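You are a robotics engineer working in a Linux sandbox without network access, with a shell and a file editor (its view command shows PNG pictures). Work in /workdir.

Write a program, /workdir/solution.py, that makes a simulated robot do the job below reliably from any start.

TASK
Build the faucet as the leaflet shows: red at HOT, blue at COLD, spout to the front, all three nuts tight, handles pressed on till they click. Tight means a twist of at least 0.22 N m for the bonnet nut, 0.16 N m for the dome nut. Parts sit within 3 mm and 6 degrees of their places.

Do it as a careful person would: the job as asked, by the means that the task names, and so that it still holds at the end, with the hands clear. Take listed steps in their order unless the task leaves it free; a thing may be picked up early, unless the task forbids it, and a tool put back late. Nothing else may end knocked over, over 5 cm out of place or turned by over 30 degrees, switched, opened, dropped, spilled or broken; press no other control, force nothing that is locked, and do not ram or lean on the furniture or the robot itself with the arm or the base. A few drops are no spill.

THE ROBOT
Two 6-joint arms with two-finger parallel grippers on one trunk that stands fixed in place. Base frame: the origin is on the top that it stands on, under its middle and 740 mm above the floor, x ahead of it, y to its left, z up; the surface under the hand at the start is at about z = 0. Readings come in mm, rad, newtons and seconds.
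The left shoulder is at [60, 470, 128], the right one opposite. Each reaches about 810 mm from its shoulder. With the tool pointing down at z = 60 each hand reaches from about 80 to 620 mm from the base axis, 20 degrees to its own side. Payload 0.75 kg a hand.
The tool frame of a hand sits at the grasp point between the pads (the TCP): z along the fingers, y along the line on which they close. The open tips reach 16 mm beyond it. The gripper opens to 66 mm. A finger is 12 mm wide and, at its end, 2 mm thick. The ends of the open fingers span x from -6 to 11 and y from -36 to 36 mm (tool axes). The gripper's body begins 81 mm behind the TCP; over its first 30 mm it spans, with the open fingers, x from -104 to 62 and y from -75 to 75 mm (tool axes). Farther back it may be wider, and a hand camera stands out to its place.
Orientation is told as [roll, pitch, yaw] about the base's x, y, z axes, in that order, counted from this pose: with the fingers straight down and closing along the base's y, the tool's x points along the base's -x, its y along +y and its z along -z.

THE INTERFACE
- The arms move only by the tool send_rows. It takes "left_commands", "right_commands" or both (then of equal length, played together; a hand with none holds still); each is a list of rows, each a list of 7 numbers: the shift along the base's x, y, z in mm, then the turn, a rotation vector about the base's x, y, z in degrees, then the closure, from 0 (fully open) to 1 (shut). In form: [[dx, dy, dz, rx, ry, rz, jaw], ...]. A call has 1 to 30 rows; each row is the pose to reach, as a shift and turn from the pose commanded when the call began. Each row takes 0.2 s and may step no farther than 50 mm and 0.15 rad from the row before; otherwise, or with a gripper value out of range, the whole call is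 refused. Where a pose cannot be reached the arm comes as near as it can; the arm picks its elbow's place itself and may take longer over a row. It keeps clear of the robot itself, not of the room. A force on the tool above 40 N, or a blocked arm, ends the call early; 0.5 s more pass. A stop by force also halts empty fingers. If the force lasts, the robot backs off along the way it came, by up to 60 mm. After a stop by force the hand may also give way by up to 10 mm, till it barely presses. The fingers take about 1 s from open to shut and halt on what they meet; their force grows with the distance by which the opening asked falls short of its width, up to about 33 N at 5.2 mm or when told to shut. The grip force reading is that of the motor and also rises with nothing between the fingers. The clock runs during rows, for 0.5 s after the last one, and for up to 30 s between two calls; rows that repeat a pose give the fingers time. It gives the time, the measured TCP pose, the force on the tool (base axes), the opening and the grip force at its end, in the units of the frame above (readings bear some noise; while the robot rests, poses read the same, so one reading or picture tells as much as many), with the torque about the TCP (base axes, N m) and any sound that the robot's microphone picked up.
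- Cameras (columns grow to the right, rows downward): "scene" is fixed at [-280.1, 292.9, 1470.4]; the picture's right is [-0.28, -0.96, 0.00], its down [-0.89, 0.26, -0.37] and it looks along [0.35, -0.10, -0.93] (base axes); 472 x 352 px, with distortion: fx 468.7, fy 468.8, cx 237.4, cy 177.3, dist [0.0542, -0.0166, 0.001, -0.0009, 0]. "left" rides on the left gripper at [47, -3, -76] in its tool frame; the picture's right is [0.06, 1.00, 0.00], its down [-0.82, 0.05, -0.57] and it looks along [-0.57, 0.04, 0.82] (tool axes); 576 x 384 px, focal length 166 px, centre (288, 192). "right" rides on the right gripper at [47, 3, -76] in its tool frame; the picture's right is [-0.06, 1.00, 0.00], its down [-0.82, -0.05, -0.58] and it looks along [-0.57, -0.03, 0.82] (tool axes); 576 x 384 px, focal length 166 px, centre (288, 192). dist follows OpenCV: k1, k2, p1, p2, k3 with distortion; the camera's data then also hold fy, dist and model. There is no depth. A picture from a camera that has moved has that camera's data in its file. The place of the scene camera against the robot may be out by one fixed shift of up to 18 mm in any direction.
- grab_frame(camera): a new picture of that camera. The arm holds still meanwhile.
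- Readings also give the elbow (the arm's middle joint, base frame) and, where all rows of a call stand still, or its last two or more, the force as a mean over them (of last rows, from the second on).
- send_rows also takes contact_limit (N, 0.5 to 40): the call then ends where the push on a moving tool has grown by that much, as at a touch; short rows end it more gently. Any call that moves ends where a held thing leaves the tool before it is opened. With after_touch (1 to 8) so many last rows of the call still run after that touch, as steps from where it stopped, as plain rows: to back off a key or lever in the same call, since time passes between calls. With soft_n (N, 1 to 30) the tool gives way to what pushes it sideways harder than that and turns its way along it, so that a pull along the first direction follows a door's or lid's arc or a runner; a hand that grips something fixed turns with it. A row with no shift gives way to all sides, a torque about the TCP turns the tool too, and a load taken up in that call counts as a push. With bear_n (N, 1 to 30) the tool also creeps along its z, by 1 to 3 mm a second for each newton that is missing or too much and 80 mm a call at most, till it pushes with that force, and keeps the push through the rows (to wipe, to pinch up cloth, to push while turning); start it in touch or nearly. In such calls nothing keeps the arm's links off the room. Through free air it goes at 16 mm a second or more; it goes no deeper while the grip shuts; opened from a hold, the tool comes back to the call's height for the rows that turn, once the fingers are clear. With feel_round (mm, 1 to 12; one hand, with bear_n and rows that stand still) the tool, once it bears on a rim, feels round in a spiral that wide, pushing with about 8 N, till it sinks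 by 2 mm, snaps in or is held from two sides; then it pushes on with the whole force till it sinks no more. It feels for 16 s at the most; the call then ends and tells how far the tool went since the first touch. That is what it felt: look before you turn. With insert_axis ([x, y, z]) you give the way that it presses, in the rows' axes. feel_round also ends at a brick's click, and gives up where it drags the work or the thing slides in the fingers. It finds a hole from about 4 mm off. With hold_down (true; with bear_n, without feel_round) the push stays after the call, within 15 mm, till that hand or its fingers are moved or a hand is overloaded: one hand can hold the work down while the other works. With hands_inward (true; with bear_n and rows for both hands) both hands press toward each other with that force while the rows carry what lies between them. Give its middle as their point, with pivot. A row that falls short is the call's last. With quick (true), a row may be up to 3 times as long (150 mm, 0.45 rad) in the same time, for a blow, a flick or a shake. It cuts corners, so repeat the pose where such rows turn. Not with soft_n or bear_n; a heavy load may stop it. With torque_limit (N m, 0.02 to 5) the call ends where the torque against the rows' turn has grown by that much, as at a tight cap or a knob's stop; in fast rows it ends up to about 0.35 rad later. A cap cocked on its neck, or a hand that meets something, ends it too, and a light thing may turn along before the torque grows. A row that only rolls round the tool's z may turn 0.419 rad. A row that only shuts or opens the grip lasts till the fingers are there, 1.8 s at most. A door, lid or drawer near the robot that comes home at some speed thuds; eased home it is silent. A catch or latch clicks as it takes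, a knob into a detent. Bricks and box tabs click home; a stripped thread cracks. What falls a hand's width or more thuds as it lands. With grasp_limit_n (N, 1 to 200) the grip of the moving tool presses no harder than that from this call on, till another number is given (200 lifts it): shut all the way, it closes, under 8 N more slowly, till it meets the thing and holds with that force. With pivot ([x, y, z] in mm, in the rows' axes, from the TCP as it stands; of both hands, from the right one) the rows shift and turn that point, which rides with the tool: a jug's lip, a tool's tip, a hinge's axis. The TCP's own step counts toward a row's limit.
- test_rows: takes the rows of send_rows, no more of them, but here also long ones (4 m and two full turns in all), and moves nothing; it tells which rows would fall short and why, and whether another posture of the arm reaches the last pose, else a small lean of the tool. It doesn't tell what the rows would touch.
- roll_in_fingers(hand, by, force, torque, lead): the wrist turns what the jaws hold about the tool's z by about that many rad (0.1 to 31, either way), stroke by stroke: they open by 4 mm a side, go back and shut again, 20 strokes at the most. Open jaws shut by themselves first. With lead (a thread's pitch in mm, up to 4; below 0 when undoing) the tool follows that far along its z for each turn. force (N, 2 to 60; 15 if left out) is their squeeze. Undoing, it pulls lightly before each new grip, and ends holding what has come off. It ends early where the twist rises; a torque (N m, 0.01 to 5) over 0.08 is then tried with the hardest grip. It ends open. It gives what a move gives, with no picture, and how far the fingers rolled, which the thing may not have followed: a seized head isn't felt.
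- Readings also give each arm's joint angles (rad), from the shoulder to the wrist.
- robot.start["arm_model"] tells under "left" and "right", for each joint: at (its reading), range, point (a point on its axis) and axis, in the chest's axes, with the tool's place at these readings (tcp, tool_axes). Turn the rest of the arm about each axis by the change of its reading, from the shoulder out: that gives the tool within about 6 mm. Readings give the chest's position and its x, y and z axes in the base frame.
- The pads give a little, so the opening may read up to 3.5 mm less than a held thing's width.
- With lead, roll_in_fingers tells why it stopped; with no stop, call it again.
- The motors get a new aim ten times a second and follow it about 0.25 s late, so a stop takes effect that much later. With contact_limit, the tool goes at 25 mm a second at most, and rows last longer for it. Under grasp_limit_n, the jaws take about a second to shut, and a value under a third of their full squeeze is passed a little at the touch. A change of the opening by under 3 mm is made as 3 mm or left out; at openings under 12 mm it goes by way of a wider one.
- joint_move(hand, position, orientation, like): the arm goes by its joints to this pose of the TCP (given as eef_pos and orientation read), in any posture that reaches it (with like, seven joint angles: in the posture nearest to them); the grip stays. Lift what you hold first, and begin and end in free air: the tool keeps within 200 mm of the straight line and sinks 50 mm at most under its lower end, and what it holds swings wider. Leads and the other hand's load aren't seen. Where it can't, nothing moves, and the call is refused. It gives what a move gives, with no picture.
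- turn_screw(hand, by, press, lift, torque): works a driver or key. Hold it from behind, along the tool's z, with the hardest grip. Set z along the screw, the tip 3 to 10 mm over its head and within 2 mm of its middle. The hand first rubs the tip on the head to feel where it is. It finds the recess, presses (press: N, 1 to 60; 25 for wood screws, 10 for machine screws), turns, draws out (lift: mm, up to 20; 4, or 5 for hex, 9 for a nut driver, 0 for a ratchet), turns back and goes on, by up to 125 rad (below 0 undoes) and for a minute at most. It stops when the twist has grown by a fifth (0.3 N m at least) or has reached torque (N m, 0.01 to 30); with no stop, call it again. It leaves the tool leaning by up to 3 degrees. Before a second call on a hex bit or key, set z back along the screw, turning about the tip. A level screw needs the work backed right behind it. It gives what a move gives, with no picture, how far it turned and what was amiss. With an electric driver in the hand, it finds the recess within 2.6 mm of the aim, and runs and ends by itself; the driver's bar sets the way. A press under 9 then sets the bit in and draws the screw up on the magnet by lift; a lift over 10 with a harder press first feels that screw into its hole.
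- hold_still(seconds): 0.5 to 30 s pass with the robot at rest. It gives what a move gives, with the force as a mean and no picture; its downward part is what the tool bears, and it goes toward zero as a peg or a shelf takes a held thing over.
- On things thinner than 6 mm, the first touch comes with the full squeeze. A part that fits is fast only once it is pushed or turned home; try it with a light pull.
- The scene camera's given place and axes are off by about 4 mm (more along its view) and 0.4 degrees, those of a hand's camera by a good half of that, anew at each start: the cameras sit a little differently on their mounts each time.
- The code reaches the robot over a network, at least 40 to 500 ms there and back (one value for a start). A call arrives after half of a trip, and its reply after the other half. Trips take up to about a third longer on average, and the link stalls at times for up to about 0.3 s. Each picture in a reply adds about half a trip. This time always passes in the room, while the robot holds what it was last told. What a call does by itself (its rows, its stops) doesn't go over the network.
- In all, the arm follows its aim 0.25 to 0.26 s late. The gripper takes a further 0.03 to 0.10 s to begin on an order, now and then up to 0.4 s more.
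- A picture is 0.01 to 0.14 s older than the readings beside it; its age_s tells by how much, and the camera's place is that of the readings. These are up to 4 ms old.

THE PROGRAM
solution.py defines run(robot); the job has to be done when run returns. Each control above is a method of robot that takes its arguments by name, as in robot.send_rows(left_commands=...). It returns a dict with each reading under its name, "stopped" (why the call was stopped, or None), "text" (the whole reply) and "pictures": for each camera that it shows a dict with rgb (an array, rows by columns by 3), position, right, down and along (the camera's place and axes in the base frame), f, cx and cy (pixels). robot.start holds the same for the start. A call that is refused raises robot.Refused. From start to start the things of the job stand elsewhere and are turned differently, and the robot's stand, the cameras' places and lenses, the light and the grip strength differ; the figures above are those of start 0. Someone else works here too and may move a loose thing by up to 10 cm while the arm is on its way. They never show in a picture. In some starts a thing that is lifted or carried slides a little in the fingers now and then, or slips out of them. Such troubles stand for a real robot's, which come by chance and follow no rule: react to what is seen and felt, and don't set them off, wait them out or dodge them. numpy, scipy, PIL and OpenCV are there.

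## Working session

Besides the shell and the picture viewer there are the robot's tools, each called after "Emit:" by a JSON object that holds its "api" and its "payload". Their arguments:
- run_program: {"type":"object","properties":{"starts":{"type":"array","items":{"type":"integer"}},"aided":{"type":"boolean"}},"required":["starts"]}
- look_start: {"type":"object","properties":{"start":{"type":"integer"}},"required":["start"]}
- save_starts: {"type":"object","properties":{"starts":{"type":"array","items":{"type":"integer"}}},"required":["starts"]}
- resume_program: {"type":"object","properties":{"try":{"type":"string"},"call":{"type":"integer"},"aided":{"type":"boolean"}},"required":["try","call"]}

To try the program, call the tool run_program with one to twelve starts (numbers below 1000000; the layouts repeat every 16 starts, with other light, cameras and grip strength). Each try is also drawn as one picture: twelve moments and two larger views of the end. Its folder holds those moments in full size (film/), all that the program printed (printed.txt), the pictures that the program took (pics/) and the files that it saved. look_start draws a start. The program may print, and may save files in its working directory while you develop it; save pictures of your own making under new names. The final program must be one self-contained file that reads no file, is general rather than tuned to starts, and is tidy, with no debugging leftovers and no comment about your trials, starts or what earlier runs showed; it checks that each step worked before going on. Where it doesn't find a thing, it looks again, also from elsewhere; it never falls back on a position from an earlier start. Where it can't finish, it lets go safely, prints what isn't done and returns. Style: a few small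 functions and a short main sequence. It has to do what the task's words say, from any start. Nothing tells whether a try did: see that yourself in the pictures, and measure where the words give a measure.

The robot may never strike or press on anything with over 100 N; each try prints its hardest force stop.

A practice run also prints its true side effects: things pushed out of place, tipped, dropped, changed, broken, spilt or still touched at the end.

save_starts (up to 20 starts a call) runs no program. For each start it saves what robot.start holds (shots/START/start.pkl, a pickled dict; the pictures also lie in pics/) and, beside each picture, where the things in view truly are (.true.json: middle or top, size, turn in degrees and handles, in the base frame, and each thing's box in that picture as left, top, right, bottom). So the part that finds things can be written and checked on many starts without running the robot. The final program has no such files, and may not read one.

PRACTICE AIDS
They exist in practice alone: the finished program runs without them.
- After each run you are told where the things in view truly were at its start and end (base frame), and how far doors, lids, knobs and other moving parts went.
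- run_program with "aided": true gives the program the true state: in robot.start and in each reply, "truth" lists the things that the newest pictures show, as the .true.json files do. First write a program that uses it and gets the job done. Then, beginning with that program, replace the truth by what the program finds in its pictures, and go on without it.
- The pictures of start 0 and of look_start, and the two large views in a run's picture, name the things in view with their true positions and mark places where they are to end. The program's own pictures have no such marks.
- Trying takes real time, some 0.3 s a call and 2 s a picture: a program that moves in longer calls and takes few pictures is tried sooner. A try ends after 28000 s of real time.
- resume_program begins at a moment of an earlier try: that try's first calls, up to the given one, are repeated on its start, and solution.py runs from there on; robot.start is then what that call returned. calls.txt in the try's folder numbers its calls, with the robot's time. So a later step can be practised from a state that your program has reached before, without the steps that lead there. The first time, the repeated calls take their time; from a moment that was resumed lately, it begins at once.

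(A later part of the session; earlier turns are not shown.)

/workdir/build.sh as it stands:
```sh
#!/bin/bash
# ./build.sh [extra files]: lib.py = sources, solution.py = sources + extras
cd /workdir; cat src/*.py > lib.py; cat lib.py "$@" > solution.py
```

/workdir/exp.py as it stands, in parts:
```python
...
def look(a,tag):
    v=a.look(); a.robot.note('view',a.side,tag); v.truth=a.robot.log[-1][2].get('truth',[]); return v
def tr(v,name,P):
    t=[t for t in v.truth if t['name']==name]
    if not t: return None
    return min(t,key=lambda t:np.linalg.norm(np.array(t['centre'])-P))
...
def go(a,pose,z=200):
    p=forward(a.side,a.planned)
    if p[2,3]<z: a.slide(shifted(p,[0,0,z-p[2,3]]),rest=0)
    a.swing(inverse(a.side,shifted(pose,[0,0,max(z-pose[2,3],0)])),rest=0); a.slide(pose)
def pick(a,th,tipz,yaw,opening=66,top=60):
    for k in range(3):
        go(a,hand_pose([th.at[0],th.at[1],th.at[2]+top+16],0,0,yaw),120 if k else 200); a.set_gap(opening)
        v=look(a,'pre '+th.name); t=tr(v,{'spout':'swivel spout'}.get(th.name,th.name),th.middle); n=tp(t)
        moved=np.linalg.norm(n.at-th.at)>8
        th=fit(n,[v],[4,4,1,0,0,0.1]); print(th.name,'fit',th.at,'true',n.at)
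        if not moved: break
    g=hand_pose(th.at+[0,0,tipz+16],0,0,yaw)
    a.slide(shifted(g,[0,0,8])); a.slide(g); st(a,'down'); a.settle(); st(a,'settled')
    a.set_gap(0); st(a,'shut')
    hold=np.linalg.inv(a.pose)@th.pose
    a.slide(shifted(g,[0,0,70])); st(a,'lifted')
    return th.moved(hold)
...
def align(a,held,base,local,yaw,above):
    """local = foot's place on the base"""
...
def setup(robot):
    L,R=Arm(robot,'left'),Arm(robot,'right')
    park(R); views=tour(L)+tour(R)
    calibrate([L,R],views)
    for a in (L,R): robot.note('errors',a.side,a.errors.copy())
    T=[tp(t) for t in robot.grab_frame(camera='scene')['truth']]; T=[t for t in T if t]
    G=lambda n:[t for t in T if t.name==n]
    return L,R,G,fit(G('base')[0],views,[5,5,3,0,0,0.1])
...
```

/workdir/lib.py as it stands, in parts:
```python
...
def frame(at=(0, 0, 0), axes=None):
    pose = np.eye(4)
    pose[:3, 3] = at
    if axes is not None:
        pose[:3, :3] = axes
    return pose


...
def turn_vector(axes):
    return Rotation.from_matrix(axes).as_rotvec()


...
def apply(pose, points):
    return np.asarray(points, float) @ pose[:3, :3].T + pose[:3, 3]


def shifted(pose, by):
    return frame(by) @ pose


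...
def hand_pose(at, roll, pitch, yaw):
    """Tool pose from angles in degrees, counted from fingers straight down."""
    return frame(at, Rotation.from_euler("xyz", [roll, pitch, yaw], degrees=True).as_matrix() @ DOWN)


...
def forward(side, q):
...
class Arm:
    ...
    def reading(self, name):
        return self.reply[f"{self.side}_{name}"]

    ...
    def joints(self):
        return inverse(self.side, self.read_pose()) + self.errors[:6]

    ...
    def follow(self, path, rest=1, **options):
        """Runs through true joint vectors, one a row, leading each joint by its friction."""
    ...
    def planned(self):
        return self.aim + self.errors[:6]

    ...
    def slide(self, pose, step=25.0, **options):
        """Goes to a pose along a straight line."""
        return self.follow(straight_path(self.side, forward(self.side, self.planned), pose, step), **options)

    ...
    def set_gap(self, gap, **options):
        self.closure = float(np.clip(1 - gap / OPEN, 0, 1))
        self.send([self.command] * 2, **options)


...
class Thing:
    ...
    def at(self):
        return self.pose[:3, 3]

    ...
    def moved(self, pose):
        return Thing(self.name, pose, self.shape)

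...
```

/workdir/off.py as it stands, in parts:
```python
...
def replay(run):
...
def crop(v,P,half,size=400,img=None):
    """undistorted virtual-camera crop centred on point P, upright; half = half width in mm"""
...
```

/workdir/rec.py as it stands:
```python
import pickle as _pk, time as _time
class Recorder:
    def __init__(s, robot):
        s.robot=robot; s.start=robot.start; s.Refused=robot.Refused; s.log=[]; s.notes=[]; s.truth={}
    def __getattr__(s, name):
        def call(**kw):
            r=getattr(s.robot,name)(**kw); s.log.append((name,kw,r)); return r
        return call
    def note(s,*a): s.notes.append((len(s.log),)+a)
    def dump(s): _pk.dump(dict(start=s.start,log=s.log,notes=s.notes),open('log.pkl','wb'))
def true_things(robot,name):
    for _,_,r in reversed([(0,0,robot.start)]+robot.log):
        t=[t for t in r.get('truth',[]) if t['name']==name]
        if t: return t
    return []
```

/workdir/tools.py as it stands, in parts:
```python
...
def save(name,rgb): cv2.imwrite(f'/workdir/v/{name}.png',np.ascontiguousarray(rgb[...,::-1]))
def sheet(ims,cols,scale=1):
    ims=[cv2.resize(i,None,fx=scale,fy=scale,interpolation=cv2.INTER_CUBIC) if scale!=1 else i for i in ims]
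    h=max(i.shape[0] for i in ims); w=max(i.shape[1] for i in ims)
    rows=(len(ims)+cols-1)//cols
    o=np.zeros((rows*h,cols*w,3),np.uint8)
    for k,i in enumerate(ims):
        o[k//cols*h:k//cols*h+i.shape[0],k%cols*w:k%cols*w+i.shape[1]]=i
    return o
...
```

Emit:
{"api": "run_program", "payload": {"starts": [5], "aided": true}}

```text
start 5: the program ran to its end; ended at 450 s after 182 calls; force stops 0; side effects: fc body is still touched; picture: runs/010_start5/film.png
truly, at the start (base frame, mm): faucet base middle [356.0, 152.0, 63.0], turned -91.0 degrees; hot cartridge middle [184.0, 266.0, 24.0], turned 94.0 degrees; bell cover middle [173.0, 156.0, 14.0], turned 169.0 degrees; cold cartridge middle [244.0, 155.0, 24.0], turned 130.0 degrees; bell cover middle [244.0, 30.0, 14.0], turned 87.0 degrees; bearing ring middle [261.0, 405.0, 22.0], turned -80.0 degrees; swivel spout middle [346.0, 495.0, 57.0], turned -80.0 degrees; bonnet nut middle [159.0, -28.0, 8.0], turned 38.0 degrees; hot handle middle [444.0, -181.0, 13.0], turned -80.0 degrees; bonnet nut middle [257.0, -77.0, 8.0], turned -70.0 degrees; cold handle middle [338.0, -92.0, 13.0], turned -37.0 degrees; dome nut middle [539.0, -80.0, 11.0], turned -83.0 degrees; small-parts cup middle [389.0, -380.0, 50.0], turned -92.0 degrees; mesh lid middle [409.0, -473.0, 13.0], turned -87.0 degrees; slotted lid middle [409.0, -563.0, 13.0], turned -88.0 degrees; cutlery cup middle [249.0, -380.0, 50.0], turned -88.0 degrees
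truly, at the end (base frame, mm): faucet base middle [359.0, 152.0, 63.0], turned -92.0 degrees; hot cartridge middle [361.0, 253.0, 84.0], turned 94.0 degrees; bell cover middle [173.0, 156.0, 14.0], turned 169.0 degrees; cold cartridge middle [355.0, 51.0, 84.0], turned 127.0 degrees; bell cover middle [244.0, 30.0, 14.0], turned 87.0 degrees; bearing ring middle [261.0, 405.0, 22.0], turned -80.0 degrees; swivel spout middle [346.0, 495.0, 57.0], turned -80.0 degrees; bonnet nut middle [362.0, 254.0, 74.0], turned 88.0 degrees; hot handle middle [444.0, -181.0, 13.0], turned -80.0 degrees; bonnet nut middle [257.0, -77.0, 8.0], turned -70.0 degrees; cold handle middle [338.0, -92.0, 13.0], turned -37.0 degrees; dome nut middle [539.0, -80.0, 11.0], turned -83.0 degrees; faucet parts board middle [344.0, 454.0, 25.0], turned -80.0 degrees; small-parts cup middle [389.0, -380.0, 50.0], turned -92.0 degrees; cutlery cup middle [249.0, -380.0, 50.0], turned -88.0 degrees; faucet leaflet middle [618.0, 180.0, 133.0], turned -89.0 degrees
ngers rolled: 10.001
strokes: 5
  rolled: t=312 at [356.2 255.1  77.2] miss [-1.2 -0.8 -7.2] [  -6.2    2.4 -136.5] F [-0.4  0.2  0.6] Tz -0.01 gap 66.1 grip 0.0  {}
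  TRUE rolled {'name': 'bonnet nut', 'centre': [357.0, 254.0, 77.0], 'yaw': -106.0, 'tilt': 0, 'foot_top_z': [69.0, 85.0]}
t: 373.7
left_eef_pos: [355.4, 252.5, 81.6]
left_orientation: [-0.005, -0.077, -2.935]
left_contact_force: [2.9, -1.7, 0.1]
left_mean force: [3.84, -2.29, -0.27]
left_ft_torque: [0.02, -0.12, -0.02]
left_finger_gap: 65.5
left_gripper_force: 0.1
left_joint angles: [0.606, 0.169, 0.0, 1.861, 0.056, 1.169, -2.354]
left_elbow: [149.9, 408.1, 414.1]
right_eef_pos: [348.5, -432.6, 271.5]
right_orientation: [-0.001, -0.007, 0.0]
right_contact_force: [0.9, 0.1, -0.1]
right_mean force: [-0.03, 0.07, 0.14]
right_ft_torque: [0.0, -0.01, -0.02]
right_finger_gap: 66.1
right_gripper_force: 0.0
right_joint angles: [0.131, -0.222, 0.0, 1.667, -0.003, 1.691, 0.129]
right_elbow: [51.9, -471.0, 434.0]
chest position: [-0.1, 0.0, 128.0]
chest axes: [[1.0, 0.0, 0.0], [0.0, 1.0, 0.0], [0.0, 0.0, 1.0]]
fingers rolled: 10.001
strokes: 4
  rolled: t=374 at [357.1 256.1  79. ] miss [-0.3  0.3 -5.5] [  -7.5    2.  -167.3] F [ 2.9 -1.7  0.1] Tz -0.02 gap 65.5 grip 0.1  {}
  TRUE rolled {'name': 'bonnet nut', 'centre': [354.0, 254.0, 74.0], 'yaw': 91.0, 'tilt': 0, 'foot_top_z': [66.0, 82.0]}
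t: 449.5
left_eef_pos: [360.0, 280.9, 77.3]
left_orientation: [-0.073, 0.037, -1.394]
left_contact_force: [-0.4, 1.1, 2.1]
left_mean force: [-0.29, 1.52, 2.2]
left_ft_torque: [0.01, -0.07, 0.0]
left_finger_gap: 0.0
left_gripper_force: 23.9
left_joint angles: [0.552, 0.154, 0.0, 1.901, 0.023, 1.168, -0.853]
left_elbow: [149.0, 414.9, 414.9]
right_eef_pos: [348.5, -432.6, 271.5]
right_orientation: [-0.001, -0.007, 0.0]
right_contact_force: [-0.3, 0.0, -0.3]
right_mean force: [-0.13, -0.14, -0.01]
right_ft_torque: [0.01, 0.03, -0.03]
right_finger_gap: 66.1
right_gripper_force: 0.0
right_joint angles: [0.131, -0.222, 0.0, 1.667, -0.003, 1.691, 0.129]
right_elbow: [51.9, -471.0, 434.0]
chest position: [-0.1, 0.0, 128.0]
chest axes: [[1.0, 0.0, 0.0], [0.0, 1.0, 0.0], [0.0, 0.0, 1.0]]
fingers rolled: 1.833
strokes: 3
stopped: the grip shut on nothing
  rolled: t=450 at [361.6 284.6  74.9] miss [ 4.2 28.8 -9.6] [ -1.4   3.2 -79.1] F [-0.4  1.1  2.1] Tz 0.00 gap 0.0 grip 23.9 the grip shut on nothing {}
  TRUE rolled {'name': 'bonnet nut', 'centre': [362.0, 254.0, 74.0], 'yaw': 88.0, 'tilt': 0, 'foot_top_z': [66.0, 82.0]}
```

```bash
cd /workdir; grep -v "^left_\|^right_\|^chest\|^t:" runs/010_start5/printed.txt | cut -c1-200 | head -90
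```

```text
hot cartridge fit [183.9 267.4  -0.1] true [184. 266.   0.]
  down: t=90 at [181.1 269.3  37.6] miss [-2.8  1.8  0.7] [ 0.4 -0.1 -0. ] F [-0.3 -0.4  2.2] Tz -0.02 gap 50.0 grip 0.2  {}
  settled: t=95 at [183.7 267.4  36.2] miss [-0.2 -0.1 -0.7] [ 0.2 -0.1  0.4] F [-2.5  3.4  1.3] Tz 0.03 gap 50.0 grip 0.0  {}
  shut: t=96 at [183.9 266.3  36. ] miss [-0.  -1.2 -0.9] [ 0.  -0.1  0.1] F [0.5 0.  0.6] Tz 0.04 gap 14.6 grip 33.0  {}
  lifted: t=98 at [182.6 269.6 107.4] miss [-1.4  2.1  0.4] [-0.  -0.2  0.2] F [ 0.4 -0.7 -3.3] Tz 0.00 gap 14.6 grip 33.1  {}
  in hand [-0.7 -0.4 37.2] [-0.5  0.1] was [ 0.   1.1 36.1]
  base [356.6 154.4  -1. ]
  in hand [-0.4 -0.7 38.2] [-2.   0.5] was [-0.7 -0.4 37.2]
  base [356.6 154.3  -1.3]
  aligned: t=121 at [355.4 255.8 115.2] miss [-0.1 -0.5  0.3] [-0.2 -0.   0.1] F [-1.   1.5 -0.7] Tz -0.01 gap 14.6 grip 32.6  {}
  z14: t=122 at [355.7 255.6 109.9] miss [ 0.1 -0.6  1. ] [-0.3 -0.   0.1] F [0.2 0.2 2.2] Tz 0.01 gap 14.6 grip 32.8  {}
  z10: t=124 at [355.5 255.7 106.3] miss [-0.  -0.5  1.4] [-0.2 -0.   0.1] F [ 0.7 -0.6  3.7] Tz -0.03 gap 14.6 grip 33.3  {}
  z6: t=125 at [355.6 255.9 102.4] miss [ 0.  -0.4  1.5] [-0.2 -0.1  0.1] F [-0.5 -0.2  2.2] Tz -0.03 gap 14.6 grip 32.9  {}
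  z3: t=127 at [356.1 255.7 100. ] miss [ 0.5 -0.6  2.1] [-0.1 -0.1  0.1] F [0.8 0.7 2. ] Tz -0.03 gap 14.6 grip 33.1  {}
  z0: t=128 at [356.  255.7  96.7] miss [ 0.5 -0.6  1.8] [-0.1 -0.1  0. ] F [ 0.4 -0.3  2.8] Tz 0.00 gap 14.6 grip 32.6  {}
  z-3: t=130 at [355.9 255.9  95.2] miss [ 0.3 -0.4  3.3] [-0.3 -0.1  0. ] F [0.7 0.1 7.4] Tz 0.01 gap 14.6 grip 33.1  {}
  z-6: t=131 at [356.8 255.7  94.8] miss [ 1.2 -0.5  5.9] [-0.4 -0.5 -0. ] F [ 0.   0.6 13.9] Tz -0.02 gap 14.6 grip 33.2  {}
  TRUE pushed {'name': 'hot cartridge', 'centre': [357.0, 253.0, 84.0], 'yaw': 94.0, 'tilt': 0, 'foot_top_z': [60.0, 109.0]}
  in hand [ 0.1 -0.4 38.2] [-3.5  0.3] was [-0.4 -0.7 38.2]
  TRUE left {'name': 'hot cartridge', 'centre': [357.0, 254.0, 84.0], 'yaw': 95.0, 'tilt': 0, 'foot_top_z': [60.0, 109.0]}
cold cartridge fit [244.5 156.5   0.2] true [244. 155.   0.]
  down: t=144 at [245.6 155.8  39.2] miss [ 1.1 -0.7  2.1] [-0.2 -0.3  0.3] F [-0.1 -0.9  3.1] Tz 0.06 gap 50.6 grip 0.0  {}
  settled: t=149 at [243.6 156.9  36.4] miss [-0.9  0.4 -0.7] [ 0.3 -0.  -0.1] F [ 1.6 -2.3 -4.5] Tz 0.03 gap 50.6 grip 0.0  {}
  shut: t=150 at [243.7 156.7  36.7] miss [-0.8  0.2 -0.4] [ 0.3 -0.  -0.1] F [ 0.9 -1.   0.5] Tz -0.03 gap 14.6 grip 33.1  {}
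  lifted: t=152 at [243.1 157.6 106.1] miss [-1.4  1.2 -1. ] [0.7 0.2 0.1] F [ 0.9  1.  -2.9] Tz 0.04 gap 14.6 grip 32.8  {}
  in hand [-0.7 -1.  37.5] [-1.5  1.1] was [-0.8 -0.4 36.6]
  base [356.7 154.   -0.4]
  in hand [-0.6 -1.  38.4] [-2.4  1.1] was [-0.7 -1.  37.5]
  base [356.7 153.9  -0.1]
  aligned: t=170 at [353.4  52.1 115.6] miss [-0.5 -0.4 -0.5] [-0.   0.1  0.2] F [ 3.2 -5.1 -0.5] Tz 0.01 gap 14.6 grip 32.9  {}
  z14: t=171 at [354.2  52.2 108.2] miss [ 0.3 -0.3 -2. ] [0.1 0.1 0.2] F [-2.3  3.3  0.4] Tz 0.00 gap 14.6 grip 32.8  {}
  z10: t=173 at [353.7  52.8 104. ] miss [-0.2  0.2 -2.2] [0.1 0.2 0.1] F [0.  0.8 2.1] Tz -0.01 gap 14.6 grip 32.8  {}
  z6: t=174 at [353.7  52.6 100.5] miss [-0.2  0.  -1.7] [0.1 0.1 0.1] F [ 0.2 -0.8  0.5] Tz -0.02 gap 14.6 grip 32.4  {}
  z3: t=175 at [353.9  52.9  98.4] miss [ 0.   0.3 -0.8] [0.1 0.1 0.1] F [-0.3 -1.   2.3] Tz 0.01 gap 14.6 grip 32.5  {}
  z0: t=177 at [354.   52.5  96.3] miss [ 0.1 -0.1  0.1] [-0.1  0.1  0.1] F [ 0.6 -1.1  8. ] Tz -0.02 gap 14.6 grip 33.4  {}
  z-3: t=178 at [354.5  52.2  96.1] miss [ 0.6 -0.4  2.9] [-0.2 -0.1  0.4] F [ 1.3 -2.2 11.8] Tz -0.02 gap 14.4 grip 33.0  {}
  z-6: t=180 at [355.   52.3  95.5] miss [ 1.1 -0.3  5.3] [-0.3 -0.3  0.5] F [-0.6 -0.2 13.9] Tz 0.05 gap 14.6 grip 33.6  {}
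  TRUE pushed {'name': 'cold cartridge', 'centre': [355.0, 50.0, 84.0], 'yaw': 129.0, 'tilt': 1, 'foot_top_z': [60.0, 109.0]}
  in hand [ 0.1 -1.  38.2] [-4.3  1.1] was [-0.6 -1.  38.4]
  TRUE left {'name': 'cold cartridge', 'centre': [354.0, 51.0, 84.0], 'yaw': 129.0, 'tilt': 0, 'foot_top_z': [60.0, 109.0]}
bonnet nut fit [160.7 -27.2  -0.2] true [159. -28.   0.]
  down: t=194 at [160.  -26.3  16.5] miss [-0.7  0.8 -1.2] [-0.5  0.5 -0. ] F [-0.6 -0.1  6.9] Tz 0.01 gap 65.5 grip 0.0  {}
  settled: t=199 at [161.9 -27.7  17.3] miss [ 1.2 -0.5 -0.5] [-0.1  0.1 -0. ] F [ 1.2 -5.9 -0.5] Tz 0.03 gap 65.5 grip 0.1  {}
  shut: t=201 at [162.  -26.8  17.4] miss [ 1.3  0.4 -0.4] [ 0.2 -0.  -0. ] F [ 0.3 -3.3  0. ] Tz -0.01 gap 32.6 grip 32.6  {}
  lifted: t=202 at [162.2 -26.4  81. ] miss [ 1.4  0.8 -6.8] [ 0.8 -0.2 -0.1] F [ 0.4 -1.5 -4.2] Tz 0.00 gap 32.6 grip 33.5  {}
  in hand [-0.2 -0.1 18.6] [1.8 0.2] was [ 0.3 -1.3 17.6]
  base [356.7 154.5  -1. ]
  in hand [-0.5 -0.2 18.9] [2.1 0.3] was [-0.2 -0.1 18.6]
  base [356.5 154.2  -1.4]
  aligned: t=225 at [357.3 255.8 127.1] miss [-0.1 -0.1 -0.4] [0.1 0.2 0.1] F [-1.8  0.7 -3.8] Tz 0.02 gap 32.6 grip 33.1  {}
  z35: t=226 at [358.1 255.3 114.9] miss [ 0.8 -0.6 -1.5] [0.1 0.1 0.1] F [ 0.3 -1.2  1.8] Tz 0.01 gap 32.6 grip 32.9  {}
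  z25: t=228 at [358.1 255.2 104.7] miss [ 0.8 -0.7 -1.8] [0.2 0.2 0. ] F [ 0.6 -0.2  1.5] Tz 0.02 gap 32.6 grip 33.2  {}
  z20: t=230 at [357.9 255.   99.7] miss [ 0.5 -0.8 -1.8] [ 0.2  0.2 -0. ] F [ 1.2 -0.8  1.7] Tz -0.04 gap 32.6 grip 33.0  {}
  z16: t=231 at [357.8 255.1  95.5] miss [ 0.5 -0.7 -1.9] [0.2 0.1 0.1] F [ 0.5 -1.   2.5] Tz 0.00 gap 32.6 grip 32.7  {}
  z13: t=233 at [357.5 255.9  92.7] miss [ 0.1  0.1 -1.7] [0.2 0.1 0.1] F [ 0.9 -0.2  2.4] Tz -0.05 gap 32.6 grip 32.7  {}
  z11: t=234 at [357.8 255.6  92. ] miss [ 0.4 -0.2 -0.4] [0.1 0.  0.1] F [ 0.1 -0.7  6.2] Tz 0.01 gap 32.6 grip 33.3  {}
  z9: t=235 at [358.5 255.9  89.5] miss [ 1.2  0.  -0.9] [ 0.1 -0.1  0. ] F [1.8 0.  1.7] Tz 0.04 gap 32.6 grip 32.8  {}
  z7: t=236 at [358.7 256.2  86.9] miss [ 1.3  0.3 -1.5] [ 0.2 -0.   0. ] F [1.1 0.6 5.5] Tz -0.07 gap 32.2 grip 32.8  {}
  z5: t=238 at [358.7 256.2  86.9] miss [1.3 0.3 0.4] [ 0.2 -0.   0. ] F [ 0.9 -0.5 11.1] Tz -0.02 gap 32.2 grip 32.4  {}
  z3: t=239 at [358.7 256.2  86.7] miss [1.3 0.3 2.3] [ 0.  -0.1 -0.2] F [ 0.1  1.1 14.3] Tz -0.06 gap 32.2 grip 33.7  {}
  TRUE on thread {'name': 'bonnet nut', 'centre': [356.0, 254.0, 79.0], 'yaw': 101.0, 'tilt': 0, 'foot_top_z': [71.0, 87.0]}
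  in hand [ 1.2 -0.3 17. ] [-0.5  1. ] was [-0.5 -0.2 18.9]
fingers rolled: 10.001
strokes: 5
  rolled: t=312 at [356.2 255.1  77.2] miss [-1.2 -0.8 -7.2] [  -6.2    2.4 -136.5] F [-0.4  0.2  0.6] Tz -0.01 gap 66.1 grip 0.0  {}
  TRUE rolled {'name': 'bonnet nut', 'centre': [357.0, 254.0, 77.0], 'yaw': -106.0, 'tilt': 0, 'foot_top_z': [69.0, 85.0]}
fingers rolled: 10.001
strokes: 4
  rolled: t=374 at [357.1 256.1  79. ] miss [-0.3  0.3 -5.5] [  -7.5    2.  -167.3] F [ 2.9 -1.7  0.1] Tz -0.02 gap 65.5 grip 0.1  {}
  TRUE rolled {'name': 'bonnet nut', 'centre': [354.0, 254.0, 74.0], 'yaw': 91.0, 'tilt': 0, 'foot_top_z': [66.0, 82.0]}
fingers rolled: 1.833
strokes: 3
stopped: the grip shut on nothing
  rolled: t=450 at [361.6 284.6  74.9] miss [ 4.2 28.8 -9.6] [ -1.4   3.2 -79.1] F [-0.4  1.1  2.1] Tz 0.00 gap 0.0 grip 23.9 the grip shut on nothing {}
  TRUE rolled {'name': 'bonnet nut', 'centre': [362.0, 254.0, 74.0], 'yaw': 88.0, 'tilt': 0, 'foot_top_z': [66.0, 82.0]}
```

```bash
cd /workdir; cat > /tmp/a.py <<'E'
from off import *
D,arms,views=replay('010_start5')
print(set(k for n,kw,r in D['log'] for k in r))
ims=[]
for v in views:
    if v.tag: print(v.call,v.tag,end='; ')
vs=[v for v in views if v.tag in('over hot cartridge','pushed','left','over bonnet nut','on thread','rolled')]
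for v in vs[:12]:
    ims.append(crop(v,apply(v.tool,[0,0,35]),45,400)[0])
save('a',sheet(ims,4))
E
./py /tmp/a.py
```

```text
{'right_orientation', 'right_contact_force', 'left_mean force', 'right_elbow', 't', 'right_mean force', 'left_contact_force', 'left_ft_torque', "right joints allow a turn about the tool's z of", 'right_eef_pos', "left joints allow a turn about the tool's z of", 'left_orientation', 'pictures', 'right_gripper_force', 'left_elbow', 'fingers rolled', 'left_gripper_force', 'left_finger_gap', 'chest axes', 'truth', 'right_joint angles', 'text', 'stopped', 'chest position', 'right_finger_gap', 'left_eef_pos', 'left_joint angles', 'taken', 'strokes', 'right_ft_torque'}
45 pre hot cartridge; 63 over hot cartridge; 70 over hot cartridge; 84 pushed; 88 left; 93 pre cold cartridge; 110 over cold cartridge; 113 over cold cartridge; 127 pushed; 131 left; 136 pre bonnet nut; 154 over bonnet nut; 161 over bonnet nut; 176 on thread; 178 rolled; 180 rolled; 182 rolled; 
```

View /workdir/v/a.png

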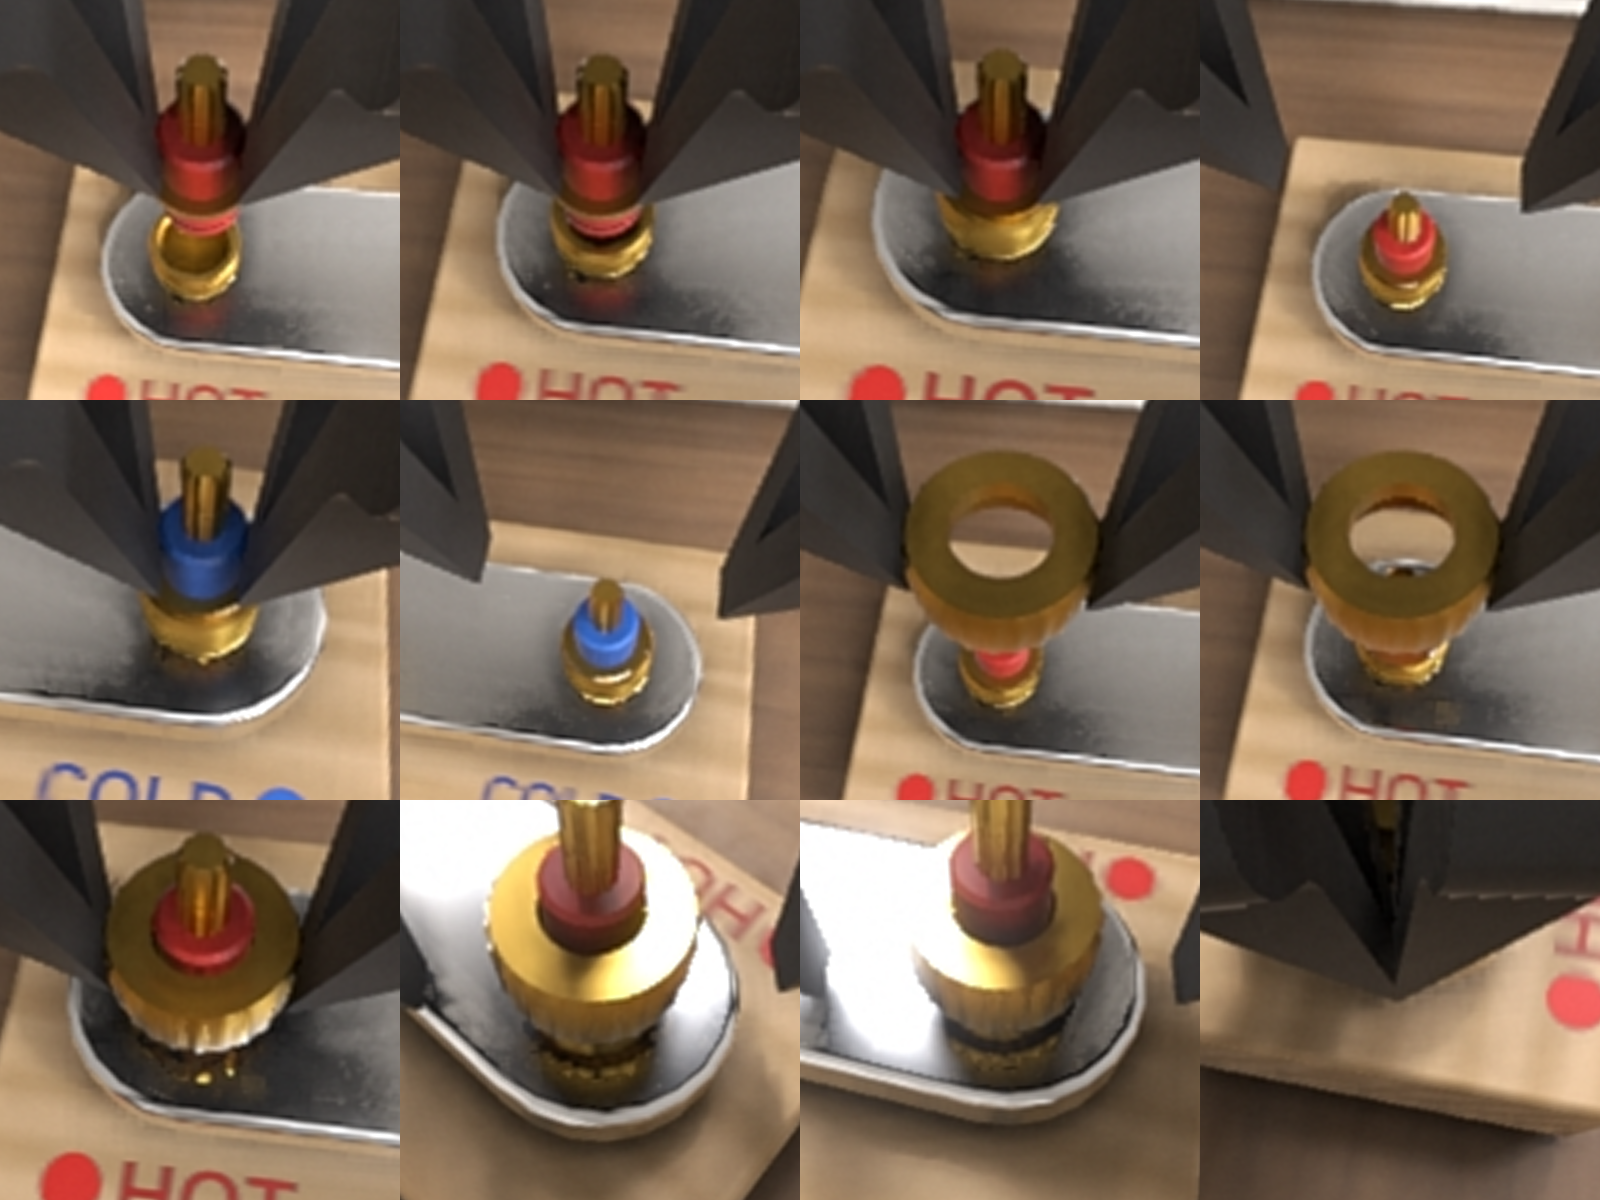

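```bash
cd /workdir; cat >> exp.py <<'E'
def snd(r):
    return [l for l in r['text'].split('\n') if not l.startswith(('left','right','chest','t:'))]
def st(a,tag):
    r=a.reply; p=a.pose; c=forward(a.side,a.planned)
    print(f"  {tag}: at",p[:3,3],'miss',p[:3,3]-c[:3,3],np.degrees(turn_vector(p[:3,:3]@c[:3,:3].T)),'F',np.array(a.reading('contact_force')),'Tz %.2f'%a.reading('ft_torque')[2],'gap',a.gap,*snd(r))
def tshow(a,name,P,tag):
    v=look(a,tag); t=tr(v,name,P) or {}; b=tr(v,'faucet base',P) or {}
    print('  TRUE',tag,name,t.get('centre'),t.get('yaw'),t.get('tilt'),t.get('foot_top_z'),'base',b.get('centre'),b.get('yaw')); return v
def transfer(R,th,spot,tipz):
    held=pick(R,th,tipz,30)
    g=hand_pose([spot[0],spot[1],held.at[2]],0,0,30); go(R,g,150); R.set_gap(66); R.slide(shifted(g,[0,0,100]))
    return th.moved(frame([spot[0],spot[1],0]))
def roll(a,q6,**o):
    q=a.planned.copy(); n=int(abs(q6-q[5])/0.13)+1
    return a.follow([np.r_[q[:5],x] for x in np.linspace(q[5],q6,n+1)[1:]],**o)
def screw(L,name,g,gap,strokes,target):
    for k in range(strokes):
        while L.planned[5]<2.8:
            roll(L,min(L.planned[5]+(0.9 if k<2 else 0.25),2.81))
            tz=L.reading('ft_torque')[2]; lag=L.planned[5]-L.joints[5]
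            if k>=2 and (abs(tz)>0.08 or snd(L.reply)): st(L,f'q6 {L.planned[5]:.2f} lag {lag:.3f}'); tshow(L,name,g[:3,3],'turn')
            if abs(tz)>target or snd(L.reply): break
        st(L,f'stroke {k}'); tshow(L,name,g[:3,3],'stroke')
        if abs(tz)>target or snd(L.reply): break
        L.set_gap(gap+10); roll(L,-2.8); p=forward(L.side,L.planned); L.slide(shifted(p,[0,0,-1.0])); L.set_gap(0)
    L.set_gap(gap+14); p=forward(L.side,L.planned); L.slide(shifted(p,[0,0,70]))
E
sed -i "s/    a.slide(shifted(g,\[0,0,8\])); a.slide(g); st(a,'down'); a.settle(); st(a,'settled')/    a.slide(shifted(g,[0,0,8])); a.slide(g); a.settle()/; s/; st(a,'lifted')//" exp.py
cat > e1.py <<'E'
def main(robot):
    L,R,G,base=setup(robot)
    for name,x in (('hot cartridge',-101.6),('cold cartridge',101.6)):
        held=pick(L,G(name)[0],21,0,50)
        held,base,g=align(L,held,base,[x,0,60],0,15)
        for z in (0,-6,-10,-13) if x<0 else (0,-4):
            L.slide(shifted(g,[0,0,z]),step=3,rest=2); st(L,f'z{z}')
        L.slide(shifted(g,[0,0,-1])); L.set_gap(45); L.slide(shifted(g,[0,0,50]))
        v=tshow(L,name,g[:3,3],'left')
    for nut,x in zip(G('bonnet nut'),(-101.6,101.6)):
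        held=pick(L,nut,2,-60)
        held,base,g=align(L,held,base,[x,0,71],0,38)
        for z in (10,3,0,-2):
            L.slide(shifted(g,[0,0,z]),step=3,rest=2); st(L,f'z{z}')
        screw(L,'bonnet nut',g,33,6,0.4 if x<0 else 1.2)
E
./build.sh rec.py exp.py e1.py; ./py -c "import solution"; cat > pr.sh <<'E'
#!/bin/bash
d=$(ls -d /workdir/runs/* | tail -1); cut -c1-${2:-190} ${1:-$d}/printed.txt
E
chmod +x pr.sh; echo "print(chr(10)*0,end='')" > /dev/null
```

```text
(no output)
```

Emit:
{"api": "run_program", "payload": {"starts": [5], "aided": true}}

```text
start 5: the program ran to its end; ended at 595 s after 420 calls; force stops 0; side effects: none; picture: runs/011_start5/film.png
truly, at the start (base frame, mm): faucet base middle [356.0, 152.0, 63.0], turned -91.0 degrees; hot cartridge middle [184.0, 266.0, 24.0], turned 94.0 degrees; bell cover middle [173.0, 156.0, 14.0], turned 169.0 degrees; cold cartridge middle [244.0, 155.0, 24.0], turned 130.0 degrees; bell cover middle [244.0, 30.0, 14.0], turned 87.0 degrees; bearing ring middle [261.0, 405.0, 22.0], turned -80.0 degrees; swivel spout middle [346.0, 495.0, 57.0], turned -80.0 degrees; bonnet nut middle [159.0, -28.0, 8.0], turned 38.0 degrees; hot handle middle [444.0, -181.0, 13.0], turned -80.0 degrees; bonnet nut middle [257.0, -77.0, 8.0], turned -70.0 degrees; cold handle middle [338.0, -92.0, 13.0], turned -37.0 degrees; dome nut middle [539.0, -80.0, 11.0], turned -83.0 degrees; small-parts cup middle [389.0, -380.0, 50.0], turned -92.0 degrees; mesh lid middle [409.0, -473.0, 13.0], turned -87.0 degrees; slotted lid middle [409.0, -563.0, 13.0], turned -88.0 degrees; cutlery cup middle [249.0, -380.0, 50.0], turned -88.0 degrees
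truly, at the end (base frame, mm): faucet base middle [354.0, 148.0, 63.0], turned -89.0 degrees; hot cartridge middle [352.0, 249.0, 84.0], turned 101.0 degrees; bell cover middle [173.0, 156.0, 14.0], turned 169.0 degrees; cold cartridge middle [356.0, 47.0, 84.0], turned 130.0 degrees; bell cover middle [244.0, 30.0, 14.0], turned 87.0 degrees; bearing ring middle [261.0, 405.0, 22.0], turned -80.0 degrees; swivel spout middle [346.0, 495.0, 57.0], turned -80.0 degrees; bonnet nut middle [352.0, 250.0, 74.0], turned -104.0 degrees; hot handle middle [444.0, -181.0, 13.0], turned -80.0 degrees; bonnet nut middle [356.0, 46.0, 74.0], turned 117.0 degrees; cold handle middle [338.0, -92.0, 13.0], turned -37.0 degrees; dome nut middle [539.0, -80.0, 11.0], turned -83.0 degrees; small-parts cup middle [389.0, -380.0, 50.0], turned -92.0 degrees; cutlery cup middle [249.0, -380.0, 50.0], turned -88.0 degrees; mesh lid middle [409.0, -473.0, 13.0], turned -87.0 degrees; faucet leaflet middle [618.0, 180.0, 133.0], turned -89.0 degrees
2: at [354.4  54.4  84.5] miss [-0.5  1.2  1.3] [0.6 1.2 0.3] F [-5.2  4.4 -0.6] Tz 0.08 gap 32.0
  TRUE stroke bonnet nut [353.0, 52.0, 76.0] -141.0 0 [68.0, 84.0] base [352.0, 153.0, 63.0] -90.0
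  q6 2.81 lag 0.003: at [354.8  54.   83.6] miss [-0.2  0.7  1.4] [0.4 1.  0.5] F [-3.8  3.2 -0.1] Tz 0.09 gap 32.0
  TRUE turn bonnet nut [353.0, 52.0, 75.0] -108.0 0 [67.0, 83.0] base [352.0, 153.0, 63.0] -90.0
  stroke 3: at [354.8  54.   83.6] miss [-0.2  0.7  1.4] [0.4 1.  0.5] F [-3.8  3.2 -0.1] Tz 0.09 gap 32.0
  TRUE stroke bonnet nut [353.0, 52.0, 75.0] -108.0 0 [67.0, 83.0] base [352.0, 153.0, 63.0] -90.0
  q6 -0.55 lag 0.038: at [355.3  53.8  83. ] miss [0.4 0.5 1.8] [-0.2  0.   2.4] F [ 1.2 -4.1  2.5] Tz 0.35 gap 32.8
  TRUE turn bonnet nut [353.0, 52.0, 74.0] 124.0 0 [66.0, 82.0] base [352.0, 153.0, 63.0] -90.0
  q6 -0.30 lag 0.014: at [355.8  53.2  82.3] miss [ 0.9 -0.1  1.1] [-0.7  0.   1.2] F [ 5.6 -7.9  3.3] Tz 0.12 gap 32.8
  TRUE turn bonnet nut [353.0, 52.0, 74.0] 122.0 0 [66.0, 82.0] base [352.0, 153.0, 63.0] -90.0
  q6 -0.05 lag 0.053: at [354.8  53.6  82. ] miss [-0.1  0.3  0.8] [-0.7  0.4  3.6] F [ 5.  -7.8  6. ] Tz 0.49 gap 32.2
  TRUE turn bonnet nut [353.0, 52.0, 74.0] 120.0 0 [66.0, 82.0] base [352.0, 153.0, 63.0] -90.0
  q6 0.20 lag 0.050: at [353.8  56.2  82.1] miss [-1.1  2.9  0.9] [-0.1  0.9  3.4] F [-2.   1.8  3.7] Tz 0.47 gap 32.9
  TRUE turn bonnet nut [353.0, 52.0, 74.0] 117.0 0 [66.0, 82.0] base [352.0, 153.0, 63.0] -90.0
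  q6 0.45 lag 0.048: at [353.3  59.9  81.7] miss [-1.6  6.6  0.5] [0.5 1.4 3.5] F [-6.2  7.6  5.3] Tz 0.53 gap 31.9
  TRUE turn bonnet nut [353.0, 52.0, 74.0] 117.0 0 [66.0, 82.0] base [352.0, 153.0, 63.0] -90.0
  q6 0.70 lag 0.000: at [356.7  62.7  81.6] miss [1.8 9.5 0.4] [0.5 1.3 1.2] F [-6.9 12.4  2.8] Tz 0.11 gap 29.0
  TRUE turn bonnet nut [355.0, 50.0, 74.0] 117.0 0 [66.0, 82.0] base [353.0, 152.0, 63.0] -89.0
  q6 0.97 lag 0.000: at [366.2  70.8  82.1] miss [0. 0. 0.] [0. 0. 0.] F [-0.9  0.4 -0.9] Tz 0.03 gap 0.0 stopped in row 3 (left hand): the held thing left the tool; the commanded pose is now the measured one
  TRUE turn bonnet nut [356.0, 46.0, 74.0] 117.0 0 [66.0, 82.0] base [354.0, 148.0, 63.0] -89.0
  stroke 4: at [366.2  70.8  82.1] miss [0. 0. 0.] [0. 0. 0.] F [-0.9  0.4 -0.9] Tz 0.03 gap 0.0 stopped in row 3 (left hand): the held thing left the tool; the commanded pose is now the measured one
  TRUE stroke bonnet nut [356.0, 46.0, 74.0] 117.0 0 [66.0, 82.0] base [354.0, 148.0, 63.0] -89.0
```

```bash
cd /workdir; ./pr.sh | grep -v "TRUE turn" | sed -n '7,70p'
```

```text
  aligned: at [356.2 255.4 117.2] miss [-0.3 -0.3 -0.3] [-0.2  0.1  0. ] F [-3.1  2.1  0.2] Tz 0.00 gap 14.2
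  z0: at [357.3 255.6  99.5] miss [ 0.8 -0.1  0. ] [ 0.1 -0.2 -0.1] F [0.4 1.  2.1] Tz -0.02 gap 14.2
  z-6: at [358.1 255.5  96.8] miss [ 1.6 -0.3  3.3] [ 0.1 -0.6 -0.3] F [-0.7  1.5 12.4] Tz -0.02 gap 14.2
  z-10: at [358.2 255.4  95.9] miss [ 1.7 -0.3  6.4] [-0.2 -0.8 -0.3] F [-3.1  1.8 17.9] Tz 0.03 gap 14.6
  z-13: at [358.4 255.3  95.5] miss [ 1.9 -0.4  9.1] [-0.3 -1.  -0.3] F [-4.6  3.6 22.3] Tz -0.01 gap 14.6
  TRUE left hot cartridge [357.0, 254.0, 84.0] 98.0 0 [60.0, 109.0] base [356.0, 152.0, 63.0] -91.0
cold cartridge fit [244.3 156.4   0.2] true [244. 155.   0.]
  shut: at [244.2 156.3  36.8] miss [-0.1 -0.1 -0.4] [-0.1  0.1 -0. ] F [ 2.4 -3.7  0.4] Tz -0.01 gap 14.2
  in hand [-0.2 -0.6 37.6] [-2.   0.5] was [-0.2  0.2 36.6]
  base [356.4 153.6   0.6]
  in hand [-0.4 -0.7 38.4] [-2.4  0.6] was [-0.2 -0.6 37.6]
  base [356.6 153.7   0.5]
  aligned: at [354.9  52.6 119.2] miss [1.1 0.3 2.3] [-0.3  0.2  0.2] F [-5.1  7.2 -1.8] Tz 0.01 gap 14.2
  z0: at [354.1  53.   99.7] miss [0.3 0.6 0.9] [-0.4  0.1  0.5] F [-2.8  5.  -0.5] Tz -0.02 gap 14.2
  z-4: at [354.3  52.3  97.5] miss [ 0.5 -0.1  2.7] [-0.3  0.2  0.5] F [-1.8  0.3  2. ] Tz -0.02 gap 14.2
  TRUE left cold cartridge [355.0, 51.0, 84.0] 128.0 0 [60.0, 109.0] base [356.0, 152.0, 63.0] -91.0
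bonnet nut fit [160.5 -27.4  -0.4] true [159. -28.   0.]
  shut: at [161.1 -26.2  17.1] miss [ 0.6  1.2 -0.5] [ 0.2 -0.1 -0.2] F [ 0.4 -3.3 -0.2] Tz 0.01 gap 32.2
  in hand [-2.8 -0.3 17.5] [2.2 0.6] was [-0.8 -1.2 17.5]
  base [356.3 153.9  -0.4]
  in hand [-3.  -0.3 17.8] [2.2 0.7] was [-2.8 -0.3 17.5]
  base [356.6 154.   -0.7]
  aligned: at [355.4 255.4 129.3] miss [ 0.4 -0.3  0.2] [ 0.  -0.3  0.5] F [ 0.3  0.7 -2.3] Tz -0.02 gap 32.2
  z10: at [354.7 255.2 100.9] miss [-0.4 -0.4  2.8] [-0.  -0.3  0. ] F [ 0.4 -0.5  1.8] Tz 0.00 gap 32.2
  z3: at [354.8 255.2  94.9] miss [-0.3 -0.4  3.8] [-0.2 -0.6 -0.2] F [-0.3  0.1  5.2] Tz 0.04 gap 32.2
  z0: at [355.2 255.   93.9] miss [ 0.1 -0.6  5.8] [-0.3 -0.7 -0.2] F [ 0.3 -0.9  9.2] Tz 0.00 gap 32.0
  z-2: at [356.  255.   93.1] miss [ 1.  -0.6  7. ] [-0.4 -0.9 -0.2] F [ 0.8  0.4 11.2] Tz 0.00 gap 32.0
  stroke 0: at [358.6 256.5  88.8] miss [3.5 0.9 2.7] [0.1 0.5 0.6] F [ 2.  -1.1 -0.4] Tz 0.07 gap 32.0
  TRUE stroke bonnet nut [358.0, 254.0, 82.0] -93.0 12 [70.0, 94.0] base [356.0, 152.0, 63.0] -91.0
  stroke 1: at [351.6 257.4  83.8] miss [-3.4  1.8 -1.3] [0.8 1.5 0.1] F [-2.7  1.3  0.8] Tz 0.06 gap 32.0
  TRUE stroke bonnet nut [353.0, 255.0, 78.0] -61.0 0 [70.0, 86.0] base [354.0, 153.0, 63.0] -90.0
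  q6 -2.30 lag 0.015: at [354.1 258.7  83.5] miss [-1.   3.1 -0.6] [1.3 0.7 0.5] F [-1.7  2.7 -0.2] Tz 0.09 gap 32.8
  q6 1.95 lag -0.011: at [352.1 256.1  82.2] miss [-2.9  0.5 -1.9] [-0.1  1.5  0.1] F [-1.5  1.4 -0.5] Tz 0.09 gap 32.0
  q6 2.81 lag 0.002: at [352.  257.1  82.4] miss [-3.   1.5 -1.8] [0.7 1.5 0.3] F [-2.8  3.5  1. ] Tz 0.10 gap 31.9
  stroke 2: at [352.  257.1  82.4] miss [-3.   1.5 -1.8] [0.7 1.5 0.3] F [-2.8  3.5  1. ] Tz 0.10 gap 31.9
  TRUE stroke bonnet nut [352.0, 255.0, 76.0] -31.0 0 [68.0, 84.0] base [353.0, 153.0, 63.0] -89.0
  q6 1.45 lag -0.006: at [352.3 255.8  80.9] miss [-2.8  0.2 -2.2] [-0.3  1.2  0.4] F [-1.8  0.2 -0.3] Tz 0.09 gap 32.4
  q6 2.45 lag -0.001: at [351.9 256.8  80.8] miss [-3.1  1.2 -2.4] [0.3 1.5 0.4] F [-2.3  1.1 -0.1] Tz 0.09 gap 32.0
  stroke 3: at [351.9 257.1  81.1] miss [-3.2  1.5 -2.1] [0.7 1.6 0.5] F [-3.2  0.9  0.4] Tz 0.08 gap 31.9
  TRUE stroke bonnet nut [352.0, 255.0, 75.0] -1.0 0 [67.0, 83.0] base [353.0, 153.0, 63.0] -89.0
  q6 -1.05 lag 0.047: at [354.2 257.4  80. ] miss [-0.9  1.8 -2.1] [0.9 0.3 2.4] F [ 1.1 -0.5  1.2] Tz 0.28 gap 32.8
  q6 -0.80 lag 0.029: at [355.4 257.4  79.7] miss [ 0.4  1.8 -2.5] [0.3 0.1 1.8] F [ 3.  -1.8  1.2] Tz 0.20 gap 32.9
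  q6 -0.55 lag 0.055: at [354.  256.8  79.6] miss [-1.   1.2 -2.6] [0.4 0.3 3.2] F [ 1.7 -2.4  1.7] Tz 0.43 gap 32.0
  stroke 4: at [354.  256.8  79.6] miss [-1.   1.2 -2.6] [0.4 0.3 3.2] F [ 1.7 -2.4  1.7] Tz 0.43 gap 32.0
  TRUE stroke bonnet nut [352.0, 255.0, 74.0] -105.0 0 [66.0, 82.0] base [353.0, 153.0, 63.0] -89.0
bonnet nut fit [258.7 -76.3  -0.1] true [257. -77.   0.]
  shut: at [258.6 -74.9  16.7] miss [-0.1  1.4 -1.1] [0.4 0.1 0.3] F [  4.3 -11.1   3.7] Tz -0.04 gap 32.2
  in hand [-2.2 -0.2 16.8] [ 3.1 -0.4] was [-1.3 -0.6 16.8]
  base [354.6 154.8   0.7]
  in hand [-0.7 -0.2 15.3] [ 1.4 -0.7] was [-2.2 -0.2 16.8]
  base [353.9 154.5   0.9]
  aligned: at [354.8  54.4 128.5] miss [-0.2  1.1  0.3] [ 0.   0.1 -0.2] F [-1.2  2.5 -2.1] Tz -0.01 gap 32.2
  z10: at [354.8  54.  103.3] miss [-0.2  0.7  6.1] [-0.7 -0.4 -0.2] F [ 1.2 -1.6  2. ] Tz -0.04 gap 32.2
  z3: at [354.7  54.4  96.7] miss [-0.2  1.1  6.5] [-0.7 -0.4 -0.2] F [-0.9 -0.1  0.8] Tz -0.01 gap 32.2
  z0: at [354.9  53.8  93.5] miss [-0.   0.5  6.3] [-0.8 -0.5 -0.1] F [ 0.5 -1.5  1.8] Tz -0.02 gap 32.2
  z-2: at [354.5  54.3  91.6] miss [-0.4  1.   6.4] [-0.7 -0.4 -0.1] F [-1.   0.7  1.5] Tz -0.01 gap 32.2
  stroke 0: at [356.2  54.   88.4] miss [1.2 0.7 3.2] [-0.1  0.9  0.4] F [-1.1  1.8  0.7] Tz 0.02 gap 32.0
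  TRUE stroke bonnet nut [354.0, 52.0, 81.0] 135.0 2 [72.0, 90.0] base [353.0, 153.0, 63.0] -89.0
  stroke 1: at [353.9  54.7  85.2] miss [-1.   1.5  1. ] [0.5 1.3 0.3] F [-3.9  5.3 -0.1] Tz 0.04 gap 32.9
  TRUE stroke bonnet nut [353.0, 52.0, 78.0] 172.0 0 [70.0, 86.0] base [353.0, 153.0, 63.0] -90.0
  q6 0.95 lag -0.003: at [354.8  54.1  84.5] miss [-0.1  0.8  1.3] [-1.   0.9  0.7] F [-3.3  4.7  1. ] Tz 0.10 gap 32.0
  q6 1.95 lag -0.002: at [354.4  54.1  84.5] miss [-0.5  0.8  1.3] [-0.3  1.3  0.6] F [-2.4  2.1  0.6] Tz 0.09 gap 32.0
  stroke 2: at [354.4  54.4  84.5] miss [-0.5  1.2  1.3] [0.6 1.2 0.3] F [-5.2  4.4 -0.6] Tz 0.08 gap 32.0
  TRUE stroke bonnet nut [353.0, 52.0, 76.0] -141.0 0 [68.0, 84.0] base [352.0, 153.0, 63.0] -90.0
```

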